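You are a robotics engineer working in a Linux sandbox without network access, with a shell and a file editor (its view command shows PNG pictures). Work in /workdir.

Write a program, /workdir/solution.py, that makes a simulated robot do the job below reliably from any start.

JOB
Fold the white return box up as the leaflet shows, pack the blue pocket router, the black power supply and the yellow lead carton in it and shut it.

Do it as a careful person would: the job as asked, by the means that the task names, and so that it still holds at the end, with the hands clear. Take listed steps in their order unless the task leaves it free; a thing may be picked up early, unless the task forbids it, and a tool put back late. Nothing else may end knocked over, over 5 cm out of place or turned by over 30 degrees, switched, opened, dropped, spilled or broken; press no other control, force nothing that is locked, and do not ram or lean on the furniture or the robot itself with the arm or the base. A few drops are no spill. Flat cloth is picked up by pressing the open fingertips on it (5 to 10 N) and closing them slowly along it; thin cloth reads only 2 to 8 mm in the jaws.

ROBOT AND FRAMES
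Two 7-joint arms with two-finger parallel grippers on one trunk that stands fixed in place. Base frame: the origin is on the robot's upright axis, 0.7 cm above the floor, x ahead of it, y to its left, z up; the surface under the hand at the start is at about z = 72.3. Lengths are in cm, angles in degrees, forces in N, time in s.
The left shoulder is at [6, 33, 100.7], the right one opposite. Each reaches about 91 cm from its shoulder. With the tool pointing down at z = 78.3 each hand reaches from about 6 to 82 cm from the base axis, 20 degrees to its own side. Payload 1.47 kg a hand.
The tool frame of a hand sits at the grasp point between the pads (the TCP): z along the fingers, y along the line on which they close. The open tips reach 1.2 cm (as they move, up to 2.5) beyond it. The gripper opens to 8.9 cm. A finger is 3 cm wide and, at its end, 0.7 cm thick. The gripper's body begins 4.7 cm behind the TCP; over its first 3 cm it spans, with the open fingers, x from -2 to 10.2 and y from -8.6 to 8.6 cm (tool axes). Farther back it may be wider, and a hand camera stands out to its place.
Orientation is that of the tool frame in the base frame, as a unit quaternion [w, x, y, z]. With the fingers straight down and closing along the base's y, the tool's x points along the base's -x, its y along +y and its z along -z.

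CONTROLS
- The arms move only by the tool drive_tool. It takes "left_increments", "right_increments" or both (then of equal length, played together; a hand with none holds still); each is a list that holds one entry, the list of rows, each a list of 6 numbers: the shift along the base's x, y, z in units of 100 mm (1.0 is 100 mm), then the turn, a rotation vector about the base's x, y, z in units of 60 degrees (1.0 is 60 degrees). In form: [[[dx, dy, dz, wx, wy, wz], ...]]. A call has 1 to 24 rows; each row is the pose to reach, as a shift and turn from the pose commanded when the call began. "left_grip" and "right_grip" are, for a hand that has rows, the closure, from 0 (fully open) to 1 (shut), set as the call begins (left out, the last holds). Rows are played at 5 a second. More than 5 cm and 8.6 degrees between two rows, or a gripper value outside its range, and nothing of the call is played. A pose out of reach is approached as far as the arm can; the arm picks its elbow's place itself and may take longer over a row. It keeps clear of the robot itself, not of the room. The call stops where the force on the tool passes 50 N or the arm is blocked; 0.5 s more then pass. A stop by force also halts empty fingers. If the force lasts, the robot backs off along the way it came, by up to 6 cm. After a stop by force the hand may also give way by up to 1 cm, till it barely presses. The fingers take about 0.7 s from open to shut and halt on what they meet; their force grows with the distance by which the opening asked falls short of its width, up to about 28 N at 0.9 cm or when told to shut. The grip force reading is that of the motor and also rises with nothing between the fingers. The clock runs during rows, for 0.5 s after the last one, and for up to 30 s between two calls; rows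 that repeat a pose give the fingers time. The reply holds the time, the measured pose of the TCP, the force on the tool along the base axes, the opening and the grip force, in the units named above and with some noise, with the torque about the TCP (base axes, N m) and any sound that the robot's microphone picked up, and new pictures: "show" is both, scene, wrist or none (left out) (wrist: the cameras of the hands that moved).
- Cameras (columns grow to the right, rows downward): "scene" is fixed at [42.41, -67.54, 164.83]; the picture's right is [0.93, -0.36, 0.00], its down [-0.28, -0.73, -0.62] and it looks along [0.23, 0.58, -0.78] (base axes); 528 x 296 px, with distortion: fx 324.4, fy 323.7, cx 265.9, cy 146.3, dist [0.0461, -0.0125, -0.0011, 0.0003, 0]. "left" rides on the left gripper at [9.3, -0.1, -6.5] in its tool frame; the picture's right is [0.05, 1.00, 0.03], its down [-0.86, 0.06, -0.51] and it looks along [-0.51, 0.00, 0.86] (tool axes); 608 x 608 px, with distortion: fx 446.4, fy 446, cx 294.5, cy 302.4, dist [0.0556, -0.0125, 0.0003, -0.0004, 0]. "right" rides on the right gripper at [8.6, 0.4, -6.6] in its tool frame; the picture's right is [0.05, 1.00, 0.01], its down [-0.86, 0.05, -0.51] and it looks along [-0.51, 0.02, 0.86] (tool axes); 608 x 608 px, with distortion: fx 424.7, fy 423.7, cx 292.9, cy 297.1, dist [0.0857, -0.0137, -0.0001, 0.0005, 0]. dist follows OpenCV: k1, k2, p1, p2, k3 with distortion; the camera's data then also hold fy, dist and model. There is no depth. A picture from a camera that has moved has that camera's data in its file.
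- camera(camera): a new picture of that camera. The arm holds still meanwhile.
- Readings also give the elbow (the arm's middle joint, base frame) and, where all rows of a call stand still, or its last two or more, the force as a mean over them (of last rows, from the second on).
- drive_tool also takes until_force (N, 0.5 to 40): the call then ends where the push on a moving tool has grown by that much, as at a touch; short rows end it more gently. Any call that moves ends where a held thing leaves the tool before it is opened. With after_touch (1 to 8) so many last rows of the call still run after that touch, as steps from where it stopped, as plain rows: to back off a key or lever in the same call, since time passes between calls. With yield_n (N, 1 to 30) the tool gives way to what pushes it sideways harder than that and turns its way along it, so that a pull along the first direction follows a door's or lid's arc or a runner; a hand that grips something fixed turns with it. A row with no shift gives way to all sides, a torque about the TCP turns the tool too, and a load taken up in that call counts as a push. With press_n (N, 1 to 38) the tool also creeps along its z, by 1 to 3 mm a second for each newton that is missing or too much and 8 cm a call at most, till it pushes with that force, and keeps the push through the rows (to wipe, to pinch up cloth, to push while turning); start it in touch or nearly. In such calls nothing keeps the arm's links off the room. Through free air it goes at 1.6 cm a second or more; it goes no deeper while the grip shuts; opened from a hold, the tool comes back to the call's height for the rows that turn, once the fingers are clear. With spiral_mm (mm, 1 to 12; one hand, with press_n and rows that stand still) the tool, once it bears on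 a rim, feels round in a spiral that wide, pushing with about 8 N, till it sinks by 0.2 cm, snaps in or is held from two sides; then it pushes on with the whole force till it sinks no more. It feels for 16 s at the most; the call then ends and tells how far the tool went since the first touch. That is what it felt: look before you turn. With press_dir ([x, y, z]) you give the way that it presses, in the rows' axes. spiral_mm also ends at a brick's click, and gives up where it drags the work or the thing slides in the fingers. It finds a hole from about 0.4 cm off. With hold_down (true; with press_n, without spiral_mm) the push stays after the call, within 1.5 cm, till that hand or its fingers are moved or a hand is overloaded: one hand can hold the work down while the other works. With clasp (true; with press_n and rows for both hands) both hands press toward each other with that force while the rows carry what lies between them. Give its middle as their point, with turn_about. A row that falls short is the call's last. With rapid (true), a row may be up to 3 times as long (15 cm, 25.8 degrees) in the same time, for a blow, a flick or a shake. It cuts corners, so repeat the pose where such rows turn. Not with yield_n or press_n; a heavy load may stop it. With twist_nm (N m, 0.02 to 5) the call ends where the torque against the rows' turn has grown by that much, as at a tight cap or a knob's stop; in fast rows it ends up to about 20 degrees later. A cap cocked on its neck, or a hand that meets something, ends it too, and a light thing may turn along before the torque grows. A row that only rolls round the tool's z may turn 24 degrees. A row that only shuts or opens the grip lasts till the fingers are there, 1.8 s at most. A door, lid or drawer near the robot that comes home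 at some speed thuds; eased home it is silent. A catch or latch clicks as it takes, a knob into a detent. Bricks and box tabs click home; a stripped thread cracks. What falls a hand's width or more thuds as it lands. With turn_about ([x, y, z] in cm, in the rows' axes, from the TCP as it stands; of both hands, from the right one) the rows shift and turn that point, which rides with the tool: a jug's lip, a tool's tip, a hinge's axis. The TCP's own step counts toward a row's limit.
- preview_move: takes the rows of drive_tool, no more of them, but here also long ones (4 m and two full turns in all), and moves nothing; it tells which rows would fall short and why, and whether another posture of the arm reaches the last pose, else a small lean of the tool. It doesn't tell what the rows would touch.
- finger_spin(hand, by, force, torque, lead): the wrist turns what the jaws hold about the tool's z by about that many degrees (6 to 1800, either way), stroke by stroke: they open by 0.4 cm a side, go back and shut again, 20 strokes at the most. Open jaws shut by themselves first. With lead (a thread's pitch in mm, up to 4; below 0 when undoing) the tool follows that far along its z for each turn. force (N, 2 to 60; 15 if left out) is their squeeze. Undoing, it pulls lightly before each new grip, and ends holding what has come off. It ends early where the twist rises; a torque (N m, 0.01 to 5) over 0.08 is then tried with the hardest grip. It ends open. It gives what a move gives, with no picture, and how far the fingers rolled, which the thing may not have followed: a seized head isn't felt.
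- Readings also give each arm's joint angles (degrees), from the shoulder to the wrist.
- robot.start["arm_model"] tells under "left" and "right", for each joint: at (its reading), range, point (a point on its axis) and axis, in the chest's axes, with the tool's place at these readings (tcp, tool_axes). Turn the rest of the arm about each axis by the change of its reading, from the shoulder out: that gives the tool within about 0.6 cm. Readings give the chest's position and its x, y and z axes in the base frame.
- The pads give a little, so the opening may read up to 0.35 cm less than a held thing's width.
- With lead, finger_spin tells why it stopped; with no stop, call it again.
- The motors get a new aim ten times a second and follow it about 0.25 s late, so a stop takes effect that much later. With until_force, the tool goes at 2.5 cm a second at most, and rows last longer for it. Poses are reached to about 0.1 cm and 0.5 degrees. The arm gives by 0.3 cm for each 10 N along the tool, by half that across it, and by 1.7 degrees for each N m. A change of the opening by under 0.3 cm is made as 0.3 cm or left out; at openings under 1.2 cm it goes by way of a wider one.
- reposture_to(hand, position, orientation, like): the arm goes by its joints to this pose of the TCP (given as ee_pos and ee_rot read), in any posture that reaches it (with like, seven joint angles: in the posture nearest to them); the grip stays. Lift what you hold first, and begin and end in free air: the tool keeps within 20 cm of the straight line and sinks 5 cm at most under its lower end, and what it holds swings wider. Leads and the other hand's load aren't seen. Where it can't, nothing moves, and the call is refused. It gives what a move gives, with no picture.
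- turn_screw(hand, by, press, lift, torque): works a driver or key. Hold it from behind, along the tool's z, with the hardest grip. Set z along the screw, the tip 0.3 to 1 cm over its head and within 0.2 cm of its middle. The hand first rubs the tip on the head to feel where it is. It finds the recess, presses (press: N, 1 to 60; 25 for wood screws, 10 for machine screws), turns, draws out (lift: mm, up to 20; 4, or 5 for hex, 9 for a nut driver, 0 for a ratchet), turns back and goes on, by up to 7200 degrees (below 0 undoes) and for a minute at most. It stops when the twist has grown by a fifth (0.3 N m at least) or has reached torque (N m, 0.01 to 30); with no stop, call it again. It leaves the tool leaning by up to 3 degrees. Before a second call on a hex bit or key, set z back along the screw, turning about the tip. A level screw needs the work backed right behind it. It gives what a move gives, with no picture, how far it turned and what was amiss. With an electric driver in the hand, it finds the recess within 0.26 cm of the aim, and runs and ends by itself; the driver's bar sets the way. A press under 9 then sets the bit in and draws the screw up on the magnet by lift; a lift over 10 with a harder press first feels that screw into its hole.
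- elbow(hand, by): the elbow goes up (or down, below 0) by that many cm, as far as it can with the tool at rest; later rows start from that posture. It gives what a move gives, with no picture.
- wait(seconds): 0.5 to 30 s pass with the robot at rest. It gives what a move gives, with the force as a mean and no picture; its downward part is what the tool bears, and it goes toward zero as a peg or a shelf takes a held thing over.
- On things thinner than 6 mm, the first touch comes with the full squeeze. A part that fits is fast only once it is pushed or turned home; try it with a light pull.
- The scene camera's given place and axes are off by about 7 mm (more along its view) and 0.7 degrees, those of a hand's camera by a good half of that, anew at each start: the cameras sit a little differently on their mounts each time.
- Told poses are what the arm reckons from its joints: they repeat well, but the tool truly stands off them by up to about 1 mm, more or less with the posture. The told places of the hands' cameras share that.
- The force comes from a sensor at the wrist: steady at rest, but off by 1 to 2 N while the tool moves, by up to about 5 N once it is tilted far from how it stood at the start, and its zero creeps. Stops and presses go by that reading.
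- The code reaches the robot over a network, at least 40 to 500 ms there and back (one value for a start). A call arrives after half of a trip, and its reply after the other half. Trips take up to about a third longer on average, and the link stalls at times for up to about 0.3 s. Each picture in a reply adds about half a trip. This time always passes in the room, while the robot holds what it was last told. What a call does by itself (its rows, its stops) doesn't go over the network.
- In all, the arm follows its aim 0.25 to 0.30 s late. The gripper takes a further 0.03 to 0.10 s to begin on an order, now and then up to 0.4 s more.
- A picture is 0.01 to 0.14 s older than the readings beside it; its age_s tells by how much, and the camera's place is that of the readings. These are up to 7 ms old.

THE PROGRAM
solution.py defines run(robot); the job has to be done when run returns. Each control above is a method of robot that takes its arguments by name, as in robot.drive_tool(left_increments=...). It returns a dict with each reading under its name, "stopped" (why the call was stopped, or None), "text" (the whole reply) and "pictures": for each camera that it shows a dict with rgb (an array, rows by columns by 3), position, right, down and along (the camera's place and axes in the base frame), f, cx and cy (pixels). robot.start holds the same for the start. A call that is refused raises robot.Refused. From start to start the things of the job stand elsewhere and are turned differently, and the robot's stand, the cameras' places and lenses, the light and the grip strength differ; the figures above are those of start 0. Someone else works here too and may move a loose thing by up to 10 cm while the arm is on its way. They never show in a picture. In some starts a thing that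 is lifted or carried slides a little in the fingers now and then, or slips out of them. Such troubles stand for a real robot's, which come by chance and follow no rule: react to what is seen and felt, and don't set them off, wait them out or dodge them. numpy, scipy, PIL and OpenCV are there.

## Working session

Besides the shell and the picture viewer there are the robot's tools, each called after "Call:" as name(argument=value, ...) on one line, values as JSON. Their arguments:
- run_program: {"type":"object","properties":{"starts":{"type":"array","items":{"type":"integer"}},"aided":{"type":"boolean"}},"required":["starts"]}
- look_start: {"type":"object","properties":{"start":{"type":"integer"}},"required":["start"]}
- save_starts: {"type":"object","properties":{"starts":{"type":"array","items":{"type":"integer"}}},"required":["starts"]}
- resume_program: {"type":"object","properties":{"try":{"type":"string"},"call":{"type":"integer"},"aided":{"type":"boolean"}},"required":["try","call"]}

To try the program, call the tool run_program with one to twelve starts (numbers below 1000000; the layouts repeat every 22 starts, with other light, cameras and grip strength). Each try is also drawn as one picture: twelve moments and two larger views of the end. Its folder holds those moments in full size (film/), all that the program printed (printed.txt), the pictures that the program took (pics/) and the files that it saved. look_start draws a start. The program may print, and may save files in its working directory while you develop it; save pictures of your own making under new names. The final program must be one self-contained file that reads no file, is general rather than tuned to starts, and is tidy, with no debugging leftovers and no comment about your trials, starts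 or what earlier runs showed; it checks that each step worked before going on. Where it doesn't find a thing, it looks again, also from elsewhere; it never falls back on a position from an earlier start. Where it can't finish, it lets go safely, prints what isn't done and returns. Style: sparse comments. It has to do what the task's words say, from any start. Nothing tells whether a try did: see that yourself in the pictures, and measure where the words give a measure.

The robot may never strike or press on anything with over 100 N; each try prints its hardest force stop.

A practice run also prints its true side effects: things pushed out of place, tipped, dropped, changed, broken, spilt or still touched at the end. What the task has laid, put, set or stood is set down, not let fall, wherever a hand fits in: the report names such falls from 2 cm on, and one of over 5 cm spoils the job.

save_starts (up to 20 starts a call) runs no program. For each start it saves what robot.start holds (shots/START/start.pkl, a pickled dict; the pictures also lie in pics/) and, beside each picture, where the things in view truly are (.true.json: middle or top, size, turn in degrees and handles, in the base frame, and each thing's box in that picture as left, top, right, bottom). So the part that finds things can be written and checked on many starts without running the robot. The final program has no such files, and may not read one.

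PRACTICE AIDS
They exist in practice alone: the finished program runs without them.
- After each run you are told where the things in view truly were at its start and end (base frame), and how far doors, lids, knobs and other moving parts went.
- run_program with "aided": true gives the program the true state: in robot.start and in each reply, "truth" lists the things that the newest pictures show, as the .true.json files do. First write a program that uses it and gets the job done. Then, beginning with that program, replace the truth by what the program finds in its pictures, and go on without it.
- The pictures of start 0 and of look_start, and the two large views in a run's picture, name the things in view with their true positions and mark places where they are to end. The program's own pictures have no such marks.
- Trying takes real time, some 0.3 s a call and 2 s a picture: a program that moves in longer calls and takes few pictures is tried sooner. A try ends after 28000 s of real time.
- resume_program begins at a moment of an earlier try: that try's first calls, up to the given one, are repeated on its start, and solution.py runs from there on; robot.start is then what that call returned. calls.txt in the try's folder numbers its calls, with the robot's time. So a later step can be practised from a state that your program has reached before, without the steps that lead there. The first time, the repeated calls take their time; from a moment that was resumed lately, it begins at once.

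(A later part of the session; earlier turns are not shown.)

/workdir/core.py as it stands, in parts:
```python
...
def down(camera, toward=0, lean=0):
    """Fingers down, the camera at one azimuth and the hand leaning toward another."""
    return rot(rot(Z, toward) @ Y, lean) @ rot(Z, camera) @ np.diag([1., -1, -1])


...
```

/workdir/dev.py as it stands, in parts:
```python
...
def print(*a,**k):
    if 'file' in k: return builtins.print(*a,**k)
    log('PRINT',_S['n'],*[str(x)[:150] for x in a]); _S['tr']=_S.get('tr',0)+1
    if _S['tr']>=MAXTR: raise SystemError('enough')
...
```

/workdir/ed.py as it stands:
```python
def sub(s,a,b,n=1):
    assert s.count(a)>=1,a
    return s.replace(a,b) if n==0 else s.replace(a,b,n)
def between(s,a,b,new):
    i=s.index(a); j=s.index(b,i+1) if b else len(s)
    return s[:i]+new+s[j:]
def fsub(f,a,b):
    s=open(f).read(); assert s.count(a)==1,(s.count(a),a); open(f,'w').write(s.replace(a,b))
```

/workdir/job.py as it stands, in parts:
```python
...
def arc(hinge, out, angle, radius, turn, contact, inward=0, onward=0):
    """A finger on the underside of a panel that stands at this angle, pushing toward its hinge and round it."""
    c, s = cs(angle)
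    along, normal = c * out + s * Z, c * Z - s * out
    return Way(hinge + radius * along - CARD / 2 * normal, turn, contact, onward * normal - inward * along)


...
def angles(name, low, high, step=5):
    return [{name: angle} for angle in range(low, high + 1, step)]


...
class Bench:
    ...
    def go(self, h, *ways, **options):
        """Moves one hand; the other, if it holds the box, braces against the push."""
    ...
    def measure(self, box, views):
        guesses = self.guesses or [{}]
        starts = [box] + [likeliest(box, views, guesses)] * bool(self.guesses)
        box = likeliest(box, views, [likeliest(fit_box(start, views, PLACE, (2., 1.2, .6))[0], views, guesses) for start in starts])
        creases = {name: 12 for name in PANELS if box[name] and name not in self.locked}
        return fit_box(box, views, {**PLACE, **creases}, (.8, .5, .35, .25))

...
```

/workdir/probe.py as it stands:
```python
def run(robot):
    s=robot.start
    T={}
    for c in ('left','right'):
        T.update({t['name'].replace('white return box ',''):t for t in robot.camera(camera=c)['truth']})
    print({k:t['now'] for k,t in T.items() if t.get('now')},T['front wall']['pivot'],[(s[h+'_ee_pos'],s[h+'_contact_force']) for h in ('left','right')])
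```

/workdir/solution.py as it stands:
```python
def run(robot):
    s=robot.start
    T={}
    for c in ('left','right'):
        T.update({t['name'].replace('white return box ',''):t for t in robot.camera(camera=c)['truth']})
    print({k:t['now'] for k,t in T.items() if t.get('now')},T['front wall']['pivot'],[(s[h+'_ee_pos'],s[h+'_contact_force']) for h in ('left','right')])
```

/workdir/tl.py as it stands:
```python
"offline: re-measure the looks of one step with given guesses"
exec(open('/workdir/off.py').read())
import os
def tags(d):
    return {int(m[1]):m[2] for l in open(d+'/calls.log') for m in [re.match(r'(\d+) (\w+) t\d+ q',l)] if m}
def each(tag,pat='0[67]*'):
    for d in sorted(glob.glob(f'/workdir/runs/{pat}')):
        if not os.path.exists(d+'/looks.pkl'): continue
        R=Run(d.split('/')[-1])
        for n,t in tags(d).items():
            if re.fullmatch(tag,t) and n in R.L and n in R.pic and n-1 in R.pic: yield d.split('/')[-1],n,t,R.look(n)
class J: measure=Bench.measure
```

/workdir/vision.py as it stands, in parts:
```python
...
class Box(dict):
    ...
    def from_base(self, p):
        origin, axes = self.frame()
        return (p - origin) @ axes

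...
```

Call:
resume_program(try="073_start1007", call=227, aided=true)

```text
start 1007: the program ran to its end; ended at 492 s after 2 calls; force stops 0; side effects: return box is still touched; return box inner is still touched; picture: runs/076_start1007/film.png
truly, at the start (base frame, cm): white return box middle [56.5, 15.6, 72.4], turned -174.0 degrees; blue pocket router middle [48.5, -26.4, 73.3], turned -143.0 degrees; white return box inside top [56.5, 15.5, 72.5], turned -174.0 degrees; black power supply middle [61.3, 44.9, 73.5], turned -22.0 degrees; yellow lead carton middle [60.9, -24.1, 73.3], turned 72.0 degrees; white return box right front ear middle [43.0, 25.1, 72.4], turned to -0.0 degrees (shut 90.0, open 0.0); white return box wall top middle [55.1, 28.8, 72.4], turned to -0.0 degrees (shut 90.0, open 0.0); white return box inner wall middle [54.9, 31.4, 72.4], turned to 0.0 degrees (shut 90.0, open 0.0); white return box front wall middle [55.4, 26.1, 72.4], turned to -0.0 degrees (shut 90.0, open 0.0); white return box right side middle [44.0, 14.4, 72.4], turned to 0.0 degrees (shut 90.0, open 0.0); white return box right lid wing middle [47.1, -6.3, 72.4], turned to 0.0 degrees (shut 90.0, open 0.0); white return box left front ear middle [67.8, 27.6, 72.4], turned to -0.0 degrees (shut 90.0, open 0.0); white return box lid flap middle [59.5, -14.3, 72.4], turned to 0.0 degrees (shut 90.0, open 0.0); white return box right back ear middle [45.1, 3.9, 72.4], turned to 0.0 degrees (shut 90.0, open 0.0); white return box lid middle [58.5, -4.8, 72.4], turned to 0.0 degrees (shut 90.0, open 0.0); white return box back wall middle [57.5, 5.2, 72.4], turned to -0.0 degrees (shut 90.0, open 0.0)
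truly, at the end (base frame, cm): white return box middle [51.6, 8.9, 72.4], turned -180.0 degrees; black power supply middle [61.3, 44.9, 73.5], turned -22.0 degrees; yellow lead carton middle [65.9, -32.6, 73.3], turned 72.0 degrees; white return box wall top middle [51.6, 16.6, 77.3], turned to 42.1 degrees (shut 90.0, open 0.0); white return box inner wall middle [51.6, 14.5, 78.9], turned to 10.0 degrees (shut 90.0, open 0.0); white return box back wall middle [51.7, -1.7, 72.4], turned to 0.0 degrees (shut 90.0, open 0.0); white return box front wall middle [51.6, 16.9, 74.8], turned to 92.4 degrees (shut 90.0, open 0.0); white return box right back ear middle [43.8, 0.6, 75.0], turned to 82.3 degrees (shut 90.0, open 0.0); white return box left back ear middle [59.5, 0.7, 75.1], turned to 81.4 degrees (shut 90.0, open 0.0); white return box left front ear middle [59.3, 15.8, 75.1], turned to 107.6 degrees (shut 90.0, open 0.0); white return box right front ear middle [43.8, 15.6, 75.1], turned to 110.5 degrees (shut 90.0, open 0.0); white return box right side middle [41.2, 8.8, 74.7], turned to 82.8 degrees (shut 90.0, open 0.0); white return box left side middle [62.1, 8.9, 74.7], turned to 82.2 degrees (shut 90.0, open 0.0); white return box lid middle [51.7, -11.7, 72.4], turned to -0.0 degrees (shut 90.0, open 0.0); white return box left lid wing middle [63.2, -11.9, 72.4], turned to 0.0 degrees (shut 90.0, open 0.0); box leaflet middle [97.0, -1.6, 85.5], turned -101.0 degrees
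truly, parts that move: white return box right front ear turns from 90 (shut) to 0 (open) degrees: -0 at the start, -0 to 110.5 on the way, 110.5 at the end; white return box wall top turns from 90 (shut) to 0 (open) degrees: -0 at the start, -0 to 42.1 on the way, 42.1 at the end; white return box inner wall turns from 90 (shut) to 0 (open) degrees: 0 at the start, 0 to 10 on the way, 10 at the end; white return box front wall turns from 90 (shut) to 0 (open) degrees: -0 at the start, -0 to 92.4 on the way, 92.4 at the end; white return box right side turns from 90 (shut) to 0 (open) degrees: 0 at the start, 0 to 83.2 on the way, 82.8 at the end; white return box right lid wing turns from 90 (shut) to 0 (open) degrees: 0 at the start, 0 to 0 on the way, 0 at the end; white return box left front ear turns from 90 (shut) to 0 (open) degrees: -0 at the start, -0 to 107.6 on the way, 107.6 at the end; white return box lid flap turns from 90 (shut) to 0 (open) degrees: 0 at the start, 0 to 0 on the way, 0 at the end
{'wall top': 41.9, 'inner wall': 10.0, 'front wall': 92.4, 'right back ear': 82.3, 'left back ear': 81.4, 'left front ear': 107.6, 'right front ear': 110.5, 'right side': 82.8, 'left side': 82.2} [51.6, 17.0, 72.4] [([51.53, 17.45, 80.44], [0.1, 2.5, 15.4]), ([51.57, 2.92, 75.31], [0.7, 0.7, 28.0])]
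```

```bash
cd /workdir && cat > tl2.py <<'E'
exec(open('/workdir/tl.py').read())
G={'old':angles('top', 0, 30, 3),'new':[{'top':a,'inner':a*k} for a in np.arange(.5,24,1.5) for k in (.1,.6)]}
for r,n,t,(views,box,true,st,l) in each('fold_front','07*'):
    if st['locked']: continue
    T=l['T']; s=f"{r[-4:]} {n} true {true['front']:.0f} {true['top']:.0f} {true['inner']:.0f}"
    ev=lambda b:-b.from_base(np.array(T['back wall']['pivot']))[1]+8.15
    s+=f" before {ev(Box(l['before'])):.2f}"
    for k,g in G.items():
        j=J(); j.locked={}; j.guesses=g; b,q=j.measure(Box(l['before']),views); s+=f" | {k} {b['top']:.0f} {b['inner']:.0f} {ev(b):.2f} q{q:.2f}"
    print(s)
E
python3 tl2.py
```

```text
t310 214 true 1 9 3 before 0.06 | old 12 0 0.11 q0.80 | new 7 7 0.07 q0.82
t311 178 true 1 9 2 before -0.06 | old 9 0 0.03 q0.87 | new 7 3 0.03 q0.85
t314 196 true 1 9 1 before -0.07 | old 0 0 0.18 q0.82 | new 5 2 0.07 q0.88
t314 216 true 0 12 1 before 0.09 | old 10 0 0.01 q0.84 | new 6 5 0.01 q0.87
t315 204 true 1 10 3 before -0.05 | old 13 0 -0.01 q0.89 | new 8 5 -0.01 q0.88
t316 189 true 1 9 3 before -0.01 | old 9 0 0.13 q0.81 | new 6 5 0.06 q0.82
t317 216 true 1 8 5 before -0.08 | old 15 0 -0.10 q0.83 | new 9 7 -0.10 q0.84
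t318 220 true 1 9 3 before -0.01 | old 13 0 0.00 q0.83 | new 10 3 0.01 q0.83
t319 235 true 1 9 4 before -0.01 | old 8 0 0.14 q0.83 | new 6 3 0.13 q0.83
t322 176 true 1 8 4 before -0.11 | old 10 0 -0.03 q0.85 | new 6 4 -0.01 q0.85
t325 224 true 1 8 5 before -0.04 | old 15 0 -0.07 q0.79 | new 8 8 -0.07 q0.78
t326 215 true 1 8 6 before 0.06 | old 16 0 0.07 q0.81 | new 10 8 0.06 q0.80
t327 206 true 1 9 1 before -0.07 | old 11 0 -0.03 q0.82 | new 9 2 -0.04 q0.81
t328 222 true 1 10 3 before -0.02 | old 13 0 0.00 q0.84 | new 9 6 -0.03 q0.83
1007 214 true 1 8 6 before -0.24 | old 16 0 -0.27 q0.75 | new 13 3 -0.27 q0.78
```

```bash
cd /workdir && python3 - <<'E'
from ed import fsub
fsub('job.py','''    def raise_rolled_front(self):''','''    def square_sides(self):
        """Folding the ears leaves the sides leaning out, which lifts the ears into the way of the inner wall."""
        for s in (1, -1):
            beside, square = (arc(PANELS['side', s][1] - 2 * Y, s * X, a, 4, down(-90), END + .47 * s * Y, 0, push)
                              for a, push in ((60, 0), (92, 4)))
            above = beside._replace(point=beside.point + 4.5 * Z)
            self.go(self.fore, above, beside, step=2)
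            self.go(self.fore, square, step=.3, rest=5)
            self.go(self.fore, beside, above, step=1)

    def raise_rolled_front(self):''')
fsub('job.py','''                if self.box['front'] < 80:
''','''                if self.box['front'] < 80:
                    self.square_sides()
''')
fsub('job.py',"self.guesses, self.hands.heard = angles('top', 0, 30, 3), ''","self.guesses, self.hands.heard = PRISED, ''")
fsub('job.py',"SPRUNG_BACK = ","PRISED = [{'top': a, 'inner': share * a} for a in np.arange(.5, 24, 1.5) for share in (.1, .6)]\nSPRUNG_BACK = ")
fsub('dev.py',"PEEK={","PEEK={'square_sides',")
E
./B 074_start1007:214 'job.fold_front()'
```

```text
(no output)
```

Call:
resume_program(try="073_start1007", call=215, aided=true)

```text
start 1007: the program ran to its end; ended at 526 s after 36 calls; force stops 0; side effects: return box is still touched; return box roll is still touched; return box inner is still touched; picture: runs/077_start1007/film.png
truly, at the start (base frame, cm): white return box middle [56.5, 15.6, 72.4], turned -174.0 degrees; blue pocket router middle [48.5, -26.4, 73.3], turned -143.0 degrees; white return box inside top [56.5, 15.5, 72.5], turned -174.0 degrees; black power supply middle [61.3, 44.9, 73.5], turned -22.0 degrees; yellow lead carton middle [60.9, -24.1, 73.3], turned 72.0 degrees; white return box right front ear middle [43.0, 25.1, 72.4], turned to -0.0 degrees (shut 90.0, open 0.0); white return box wall top middle [55.1, 28.8, 72.4], turned to -0.0 degrees (shut 90.0, open 0.0); white return box inner wall middle [54.9, 31.4, 72.4], turned to 0.0 degrees (shut 90.0, open 0.0); white return box front wall middle [55.4, 26.1, 72.4], turned to -0.0 degrees (shut 90.0, open 0.0); white return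 box right side middle [44.0, 14.4, 72.4], turned to 0.0 degrees (shut 90.0, open 0.0); white return box right lid wing middle [47.1, -6.3, 72.4], turned to 0.0 degrees (shut 90.0, open 0.0); white return box left front ear middle [67.8, 27.6, 72.4], turned to -0.0 degrees (shut 90.0, open 0.0); white return box lid flap middle [59.5, -14.3, 72.4], turned to 0.0 degrees (shut 90.0, open 0.0); white return box right back ear middle [45.1, 3.9, 72.4], turned to 0.0 degrees (shut 90.0, open 0.0); white return box lid middle [58.5, -4.8, 72.4], turned to 0.0 degrees (shut 90.0, open 0.0); white return box back wall middle [57.5, 5.2, 72.4], turned to -0.0 degrees (shut 90.0, open 0.0)
truly, at the end (base frame, cm): white return box middle [51.6, 8.9, 72.4], turned -179.0 degrees; black power supply middle [61.3, 44.9, 73.5], turned -22.0 degrees; yellow lead carton middle [65.9, -32.6, 73.3], turned 72.0 degrees; white return box inner wall middle [51.5, 15.3, 79.8], turned to 2.6 degrees (shut 90.0, open 0.0); white return box wall top middle [51.5, 16.4, 77.4], turned to 15.1 degrees (shut 90.0, open 0.0); white return box front wall middle [51.5, 16.8, 74.7], turned to 96.0 degrees (shut 90.0, open 0.0); white return box back wall middle [51.7, -1.7, 72.4], turned to 0.0 degrees (shut 90.0, open 0.0); white return box right back ear middle [43.4, 0.6, 75.3], turned to 82.3 degrees (shut 90.0, open 0.0); white return box left back ear middle [60.1, 0.7, 75.4], turned to 81.4 degrees (shut 90.0, open 0.0); white return box left front ear middle [59.8, 15.8, 75.5], turned to 109.3 degrees (shut 90.0, open 0.0); white return box right front ear middle [43.2, 15.2, 75.3], turned to 117.7 degrees (shut 90.0, open 0.0); white return box right side middle [40.8, 8.7, 74.7],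 turned to 74.6 degrees (shut 90.0, open 0.0); white return box left side middle [62.5, 9.0, 74.6], turned to 71.3 degrees (shut 90.0, open 0.0); white return box lid middle [51.8, -11.7, 72.4], turned to -0.0 degrees (shut 90.0, open 0.0); white return box left lid wing middle [63.3, -11.9, 72.4], turned to 0.0 degrees (shut 90.0, open 0.0)
truly, parts that move: white return box right front ear turns from 90 (shut) to 0 (open) degrees: -0 at the start, -27.9 to 157.4 on the way, 117.7 at the end; white return box wall top turns from 90 (shut) to 0 (open) degrees: -0 at the start, -0.1 to 27 on the way, 15.1 at the end; white return box inner wall turns from 90 (shut) to 0 (open) degrees: 0 at the start, 0 to 15 on the way, 2.6 at the end; white return box front wall turns from 90 (shut) to 0 (open) degrees: -0 at the start, -0 to 98.3 on the way, 96 at the end; white return box right side turns from 90 (shut) to 0 (open) degrees: 0 at the start, 0 to 146.4 on the way, 74.6 at the end; white return box right lid wing turns from 90 (shut) to 0 (open) degrees: 0 at the start, 0 to 0 on the way, 0 at the end; white return box left front ear turns from 90 (shut) to 0 (open) degrees: -0 at the start, -27.9 to 159.1 on the way, 109.3 at the end; white return box lid flap turns from 90 (shut) to 0 (open) degrees: 0 at the start, 0 to 0 on the way, 0 at the end
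```

```bash
cd /workdir && ./L 077 | cut -c1-200; ./C 077_start1007 222 236 150
```

```text
## runs/077_start1007 251 526.0 s camera
222 hold t472 q0.79 (51.6,9.2,-89.7) err[-.08 -.32 .11]-.06 top 16 side+ 83/83 fear+ 82/83 bear+ 84/81 side- 85/84 fear- 82/82 bear- 83/82
224 square_sides [-2.03 3.53][-.2 .7] top 10 inner 2 bear+ 81
226 square_sides [-2.08 4.04][-.1 -2.8] side+ 92
228 square_sides [-2.03 8.11][. .4] side+ 87
230 square_sides [-2.07 3.52][-.2 .4]
232 square_sides [-2.04 4.15][-.4 1.1] side- 92
234 square_sides [-1.97 8.04][. .3] side- 77
238 raise_front [-13.47 4.52][-3.7 .8] front 45 top 18 inner 7
240 raise_front [-9.51 6.8][-2.1 1.7] front 85 top 15 inner 5 side+ 85 fear+ 89 fear- 88
242 raise_front [-8.54 5.25][-5.1 9.5] front 98 top 17 inner 3 side+ 74 fear+ 131 fear- 138
244 press_top [-8.69 5.21][-1.8 30.3] top 16 side+ 72 fear+ 116 side- 75 fear- 125
246 press_top [-8.73 5.2][-1.6 32.4] front 96 fear+ 113 fear- 122
248 press_top [-8.75 5.22][-1.3 32.1] fear+ 109 fear- 119
250 press_top [-8.77 5.22][-1. 31.9]
ion.py", line 1082, in fold_front
 self.press_top()
 ~~~~~~~~~~~~~~^^
 File "solution.py", line 1027, in press_top
 for _ in tries(4, lambda: self.at(h)[2] < 5.15 and self.felt(h)[2] > 18, the top of the front wall does not go down):
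 ~~~~~^^^^^^^^^^^^^^^^^^^^^^^^^^^^^^^^^^^^^^^^^^^^^^^^^^^^^^^^^^^^^^^^^^^^^^^^^^^^^^^^^^^^^^^^^^^^^^^^^^^^^^^^
 File "solution.py", line 655, in tries
 raise Failed(complaint)
<run_path>.Failed: the top of the front wall does not go down

222 hold t472 q0.79 (51.6,9.2,-89.7) err[-.08 -.32 .11]-.06 top 16 side+ 83/83 fear+ 82/83 bear+ 84/81 side- 85/84 fear- 82/82 bear- 83/82
223 square_sides:994 F[12.77 -2.03 3.53][-.3 -.2 .7] B[-.29 5.21 .76][-. -1. 27.2] 
225 square_sides:995 F[10.66 -2.08 4.04][7.4 -.1 -2.8] B[-.33 5.19 .75][-2.7 -.3 27.4] 
227 square_sides:996 F[12.73 -2.03 8.11][-.2 . .4] B[-.34 5.18 .76][-1.4 -.6 27.8] 
229 square_sides:994 F[-12.78 -2.07 3.52][-.6 -.2 .4] B[-.33 5.18 .76][-1.4 -.5 28.] 
231 square_sides:995 F[-10.76 -2.04 4.15][-7.1 -.4 1.1] B[-.32 5.18 .76][1.3 -.4 27.8] 
233 square_sides:996 F[-12.76 -1.97 8.04][-.4 . .3] B[-.32 5.19 .76][-1.4 -.5 28.] 
235 raise_front:1017 F[-.08 -20.51 .44][-.1 -. .4] B[-.32 5.19 .76][-1.4 -.4 28.] 
236 raise_front:1019 F[-.02 -17.07 3.23][-.4 -1.1 -1.2] B[-.32 5.2 .76][.2 1.3 26.4] 
```

```bash
cd /workdir && python3 - <<'E'
from ed import *
s=open('job.py').read()
s=between(s,"    def square_sides(self):","    def raise_rolled_front(self):",'''    def square_sides(self):
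        """Folding the ears leaves the sides leaning out, which lifts the ears into the way of the inner wall."""
        for s in (1, -1):
            square = arc(PANELS['side', s][1] - 2 * Y, s * X, 91, 4.15, down(-90), END + .47 * s * Y, 0, 3)
            beside, above = (square._replace(point=square.point + (1.8 * s, 0, z), force=None) for z in (0, 4))
            self.go(self.fore, above, beside, step=2)
            self.go(self.fore, square, step=.3, rest=5)
            self.go(self.fore, beside, above, step=.6)

''')
open('job.py','w').write(s)
E
./B 074_start1007:214 'job.fold_front()'
```

```text
(no output)
```

Call:
resume_program(try="073_start1007", call=215, aided=true)

```text
start 1007: the program ran to its end; ended at 570 s after 55 calls; force stops 0; side effects: none; picture: runs/078_start1007/film.png
truly, at the start (base frame, cm): white return box middle [56.5, 15.6, 72.4], turned -174.0 degrees; blue pocket router middle [48.5, -26.4, 73.3], turned -143.0 degrees; white return box inside top [56.5, 15.5, 72.5], turned -174.0 degrees; black power supply middle [61.3, 44.9, 73.5], turned -22.0 degrees; yellow lead carton middle [60.9, -24.1, 73.3], turned 72.0 degrees; white return box right front ear middle [43.0, 25.1, 72.4], turned to -0.0 degrees (shut 90.0, open 0.0); white return box wall top middle [55.1, 28.8, 72.4], turned to -0.0 degrees (shut 90.0, open 0.0); white return box inner wall middle [54.9, 31.4, 72.4], turned to 0.0 degrees (shut 90.0, open 0.0); white return box front wall middle [55.4, 26.1, 72.4], turned to -0.0 degrees (shut 90.0, open 0.0); white return box right side middle [44.0, 14.4, 72.4], turned to 0.0 degrees (shut 90.0, open 0.0); white return box right lid wing middle [47.1, -6.3, 72.4], turned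 to 0.0 degrees (shut 90.0, open 0.0); white return box left front ear middle [67.8, 27.6, 72.4], turned to -0.0 degrees (shut 90.0, open 0.0); white return box lid flap middle [59.5, -14.3, 72.4], turned to 0.0 degrees (shut 90.0, open 0.0); white return box right back ear middle [45.1, 3.9, 72.4], turned to 0.0 degrees (shut 90.0, open 0.0); white return box lid middle [58.5, -4.8, 72.4], turned to 0.0 degrees (shut 90.0, open 0.0); white return box back wall middle [57.5, 5.2, 72.4], turned to -0.0 degrees (shut 90.0, open 0.0)
truly, at the end (base frame, cm): white return box middle [51.6, 9.0, 72.4], turned -180.0 degrees; white return box inside top [51.6, 8.9, 72.5], turned -180.0 degrees; black power supply middle [61.3, 44.9, 73.5], turned -22.0 degrees; yellow lead carton middle [65.9, -32.6, 73.3], turned 72.0 degrees; white return box wall top middle [51.5, 16.9, 77.1], turned to 88.8 degrees (shut 90.0, open 0.0); white return box front wall middle [51.5, 17.2, 74.8], turned to 89.4 degrees (shut 90.0, open 0.0); white return box inner wall middle [51.5, 16.5, 74.8], turned to 90.3 degrees (shut 90.0, open 0.0); white return box right front ear middle [44.3, 16.8, 74.8], turned to 89.6 degrees (shut 90.0, open 0.0); white return box lid flap middle [51.7, -21.1, 72.4], turned to 0.0 degrees (shut 90.0, open 0.0); white return box lid middle [51.7, -11.5, 72.4], turned to -0.0 degrees (shut 90.0, open 0.0); white return box right side middle [41.4, 9.0, 74.8], turned to 89.8 degrees (shut 90.0, open 0.0); white return box left side middle [61.7, 9.1, 74.8], turned to 89.8 degrees (shut 90.0, open 0.0); white return box left lid wing middle [63.2, -11.8, 72.4], turned to 0.0 degrees (shut 90.0, open 0.0); white return box right lid wing middle [40.2, -11.8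, 72.4], turned to 0.0 degrees (shut 90.0, open 0.0); white return box back wall middle [51.6, -1.5, 72.4], turned to 0.0 degrees (shut 90.0, open 0.0); white return box left back ear middle [59.1, 0.8, 74.7], turned to 81.4 degrees (shut 90.0, open 0.0)
truly, parts that move: white return box right front ear turns from 90 (shut) to 0 (open) degrees: -0 at the start, -0 to 95.8 on the way, 89.6 at the end; white return box wall top turns from 90 (shut) to 0 (open) degrees: -0 at the start, -0 to 98 on the way, 88.8 at the end; white return box inner wall turns from 90 (shut) to 0 (open) degrees: 0 at the start, 0 to 108.3 on the way, 90.3 at the end; white return box front wall turns from 90 (shut) to 0 (open) degrees: -0 at the start, -0 to 90.8 on the way, 89.4 at the end; white return box right side turns from 90 (shut) to 0 (open) degrees: 0 at the start, 0 to 92 on the way, 89.8 at the end; white return box right lid wing turns from 90 (shut) to 0 (open) degrees: 0 at the start, 0 to 0 on the way, 0 at the end; white return box left front ear turns from 90 (shut) to 0 (open) degrees: -0 at the start, -0 to 95.8 on the way, 89.6 at the end; white return box lid flap turns from 90 (shut) to 0 (open) degrees: 0 at the start, 0 to 0 on the way, 0 at the end
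```

```bash
cd /workdir && ./L | cut -c1-200 | head -30
```

```text
## runs/078_start1007 270 570.0 s camera
222 hold t472 q0.75 (51.6,9.2,-89.7) err[-.09 -.32 .11]-.08 top 16 side+ 83/83 fear+ 82/83 bear+ 85/81 side- 85/84 fear- 82/82 bear- 84/82
225 square_sides [-1.98 4.26][.4 -.5] top 10 inner 2 side+ 92 bear+ 81
229 square_sides [-1.97 4.38][-.1 1.5] side+ 88 side- 92
234 raise_front [-13.45 4.51][-4. .9] front 45 top 18 inner 7 side+ 86 side- 86
236 raise_front [-9.48 6.74][-2.3 2.] front 85 top 16 fear+ 89 fear- 89
238 raise_front [-8.01 5.55][.5 13.5] front 91 top 53 inner 11 side+ 84 fear+ 95 side- 84 fear- 95
240 press_top [-8.07 4.81][.4 21.8] front 89 top 88 inner 4 side+ 89 side- 89
242 roll_inner_wall [-3.89 1.26][2.8 4.4] top 98 inner 54 fear+ 90 fear- 90
 ! 261 press_wall:1055 F[-.27 -7.53 4.77][-3. -1.7 23.4] B[-.22 5.07 .73][2.7 -.3 24.] {heard: click, click}
269 fold_front t570 q0.79 (51.6,9.1,-89.6) err[.03 -.06 .11]0.01 front 90/89 top 90/89 inner 90/90 side+ 90/90 fear+ 90/90 side- 90/90 fear- 90/90
```

```bash
cd /workdir; for d in runs/07[01]_*; do grep -c "press_top:" $d/calls.log; done | tr '\n' ' '; grep -h "raise_front:" runs/07[01]_*/calls.log | awk 'NR%5==0' | cut -c1-70; ./B 074_start1007:214 'job.guesses=[TRAY]+SPRUNG_BACK; job.look(); job.fold_front()'
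```

```text
1 1 1 1 1 1 1 1 1 1 1 1 1 226 raise_front:1010 F[ 0.01 -7.96  5.61][ 0.3  1.6 13.9] B[-0.07  5.1
190 raise_front:1010 F[-0.02 -7.98  5.5 ][ 0.8  2.  13. ] B[0.04 5.2  
228 raise_front:1010 F[-0.06 -8.08  5.58][-0.2  1.4 12.1] B[-0.04  5.1
216 raise_front:1010 F[ 0.02 -7.94  5.61][ 0.2  1.7 11.8] B[0.06 5.2  
201 raise_front:1010 F[-0.15 -8.09  5.48][ 0.5  1.4 12.1] B[-0.06  5.1
228 raise_front:1010 F[ 0.   -8.04  5.5 ][ 1.3  1.7 12.1] B[-0.04  5.1
232 raise_front:1010 F[-0.1  -7.99  5.59][-0.4  1.4 13.4] B[0.02 5.06 
247 raise_front:1010 F[ 0.02 -8.16  5.45][ 0.9  1.8 11.2] B[-0.06  5.2
188 raise_front:1010 F[-0.04 -8.04  5.53][ 0.2  1.4 11.9] B[0.04 5.17 
236 raise_front:1010 F[-0.07 -8.    5.45][-0.7  1.3 12.2] B[-0.01  5.2
227 raise_front:1010 F[-0.03 -7.97  5.49][ 0.8  1.1 11.7] B[-0.06  5.2
218 raise_front:1010 F[ 0.02 -8.11  5.48][ 0.2  1.  11.9] B[0.   5.14 
234 raise_front:1010 F[-0.09 -7.93  5.46][ 0.3  1.3 12.2] B[0.03 5.2  
```

Call:
resume_program(try="073_start1007", call=236, aided=true)

```text
start 1007: the program ran to its end; ended at 614 s after 50 calls; force stops 0; side effects: none; picture: runs/079_start1007/film.png
truly, at the start (base frame, cm): white return box middle [56.5, 15.6, 72.4], turned -174.0 degrees; blue pocket router middle [48.5, -26.4, 73.3], turned -143.0 degrees; white return box inside top [56.5, 15.5, 72.5], turned -174.0 degrees; black power supply middle [61.3, 44.9, 73.5], turned -22.0 degrees; yellow lead carton middle [60.9, -24.1, 73.3], turned 72.0 degrees; white return box right front ear middle [43.0, 25.1, 72.4], turned to -0.0 degrees (shut 90.0, open 0.0); white return box wall top middle [55.1, 28.8, 72.4], turned to -0.0 degrees (shut 90.0, open 0.0); white return box inner wall middle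 [54.9, 31.4, 72.4], turned to 0.0 degrees (shut 90.0, open 0.0); white return box front wall middle [55.4, 26.1, 72.4], turned to -0.0 degrees (shut 90.0, open 0.0); white return box right side middle [44.0, 14.4, 72.4], turned to 0.0 degrees (shut 90.0, open 0.0); white return box right lid wing middle [47.1, -6.3, 72.4], turned to 0.0 degrees (shut 90.0, open 0.0); white return box left front ear middle [67.8, 27.6, 72.4], turned to -0.0 degrees (shut 90.0, open 0.0); white return box lid flap middle [59.5, -14.3, 72.4], turned to 0.0 degrees (shut 90.0, open 0.0); white return box right back ear middle [45.1, 3.9, 72.4], turned to 0.0 degrees (shut 90.0, open 0.0); white return box lid middle [58.5, -4.8, 72.4], turned to 0.0 degrees (shut 90.0, open 0.0); white return box back wall middle [57.5, 5.2, 72.4], turned to -0.0 degrees (shut 90.0, open 0.0)
truly, at the end (base frame, cm): white return box middle [51.1, 8.0, 72.4], turned -180.0 degrees; white return box inside top [51.1, 7.9, 72.5], turned -180.0 degrees; black power supply middle [61.3, 44.9, 73.5], turned -22.0 degrees; yellow lead carton middle [65.9, -32.6, 73.3], turned 72.0 degrees; white return box wall top middle [51.1, 15.9, 77.1], turned to 89.3 degrees (shut 90.0, open 0.0); white return box front wall middle [51.1, 16.2, 74.8], turned to 89.4 degrees (shut 90.0, open 0.0); white return box inner wall middle [51.1, 15.5, 74.8], turned to 89.8 degrees (shut 90.0, open 0.0); white return box right front ear middle [43.8, 15.8, 74.7], turned to 89.6 degrees (shut 90.0, open 0.0); white return box lid flap middle [51.1, -22.1, 72.4], turned to 0.0 degrees (shut 90.0, open 0.0); white return box lid middle [51.1, -12.5, 72.4], turned to -0.0 degrees (shut 90.0, open 0.0); white return box left side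 middle [61.2, 8.0, 74.8], turned to 89.9 degrees (shut 90.0, open 0.0); white return box right side middle [40.9, 8.0, 74.8], turned to 89.9 degrees (shut 90.0, open 0.0); white return box left lid wing middle [62.6, -12.8, 72.4], turned to 0.0 degrees (shut 90.0, open 0.0); white return box right lid wing middle [39.6, -12.8, 72.4], turned to 0.0 degrees (shut 90.0, open 0.0); white return box back wall middle [51.1, -2.5, 72.4], turned to 0.0 degrees (shut 90.0, open 0.0); white return box left back ear middle [58.6, -0.2, 74.7], turned to 81.3 degrees (shut 90.0, open 0.0)
truly, parts that move: white return box right front ear turns from 90 (shut) to 0 (open) degrees: -0 at the start, -0 to 143.8 on the way, 89.6 at the end; white return box wall top turns from 90 (shut) to 0 (open) degrees: -0 at the start, -0 to 98 on the way, 89.3 at the end; white return box inner wall turns from 90 (shut) to 0 (open) degrees: 0 at the start, 0 to 108.5 on the way, 89.8 at the end; white return box front wall turns from 90 (shut) to 0 (open) degrees: -0 at the start, -0 to 96.1 on the way, 89.4 at the end; white return box right side turns from 90 (shut) to 0 (open) degrees: 0 at the start, 0 to 92 on the way, 89.9 at the end; white return box right lid wing turns from 90 (shut) to 0 (open) degrees: 0 at the start, 0 to 0 on the way, 0 at the end; white return box left front ear turns from 90 (shut) to 0 (open) degrees: -0 at the start, -0 to 127.6 on the way, 89.6 at the end; white return box lid flap turns from 90 (shut) to 0 (open) degrees: 0 at the start, 0 to 0 on the way, 0 at the end
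```

```bash
cd /workdir && ./L | cut -c1-250 | head -30
```

```text
## runs/079_start1007 286 614.0 s camera
218 resumed t514 q0.59 (51.2,8.7,-89.9) err[.08 -.83 .11]0.06 front 59/53 top 9/18 inner 6/2 side+ 77/75 fear+ 74/82 bear+ 81/81 side- 78/79 fear- 74/82 bear- 75/82
225 hold t534 q0.77 (51.2,8.1,-89.9) err[.07 -.25 .11]0.04 front 54/53 top 12/18 inner 9/2 fear+ 69/82 fear- 68/82 bear- 83/82
228 square_sides [-1.91 4.22][1. -.4] top 18 inner 2 side+ 92 fear+ 89 fear- 82
232 square_sides [-1.96 4.31][-1.3 2.] side+ 88 fear+ 86 side- 92 fear- 89
236 raise_front [-9.36 6.59][-1.3 .6] front 87 fear+ 89 side- 87
238 raise_front [-7.96 5.5][2.1 11.8] front 90 top 64 inner 10
240 press_top [-8.03 4.92][-. 25.4] front 87 top 93 inner 4 side- 89
242 roll_inner_wall [-3.81 1.22][2.7 4.3] front 90 top 98 inner 54 side+ 90
 ! 256 press_wall:1055 F[-.24 -7.52 4.91][-2.7 -3.7 25.4] B[-.07 4.46 .75][.2 .9 27.5] {heard: click, click}
264 fold_front t614 q0.77 (51.1,8.1,-89.9) err[.04 -.02 .11]0.02 front 90/89 top 90/89 inner 90/90 side+ 90/90 fear+ 90/90 bear+ 84 side- 90/90 fear- 90/90
```

```bash
cd /workdir && ./B && wc -l solution.py && ls runs | tail -20
```

```text
1551 solution.py
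072_start2
072_start7
072_start9
073_start1000
073_start1001
073_start1002
073_start1003
073_start1004
073_start1005
073_start1006
073_start1007
073_start1008
073_start1009
073_start1010
074_start1007
075_start1007
076_start1007
077_start1007
078_start1007
079_start1007
```

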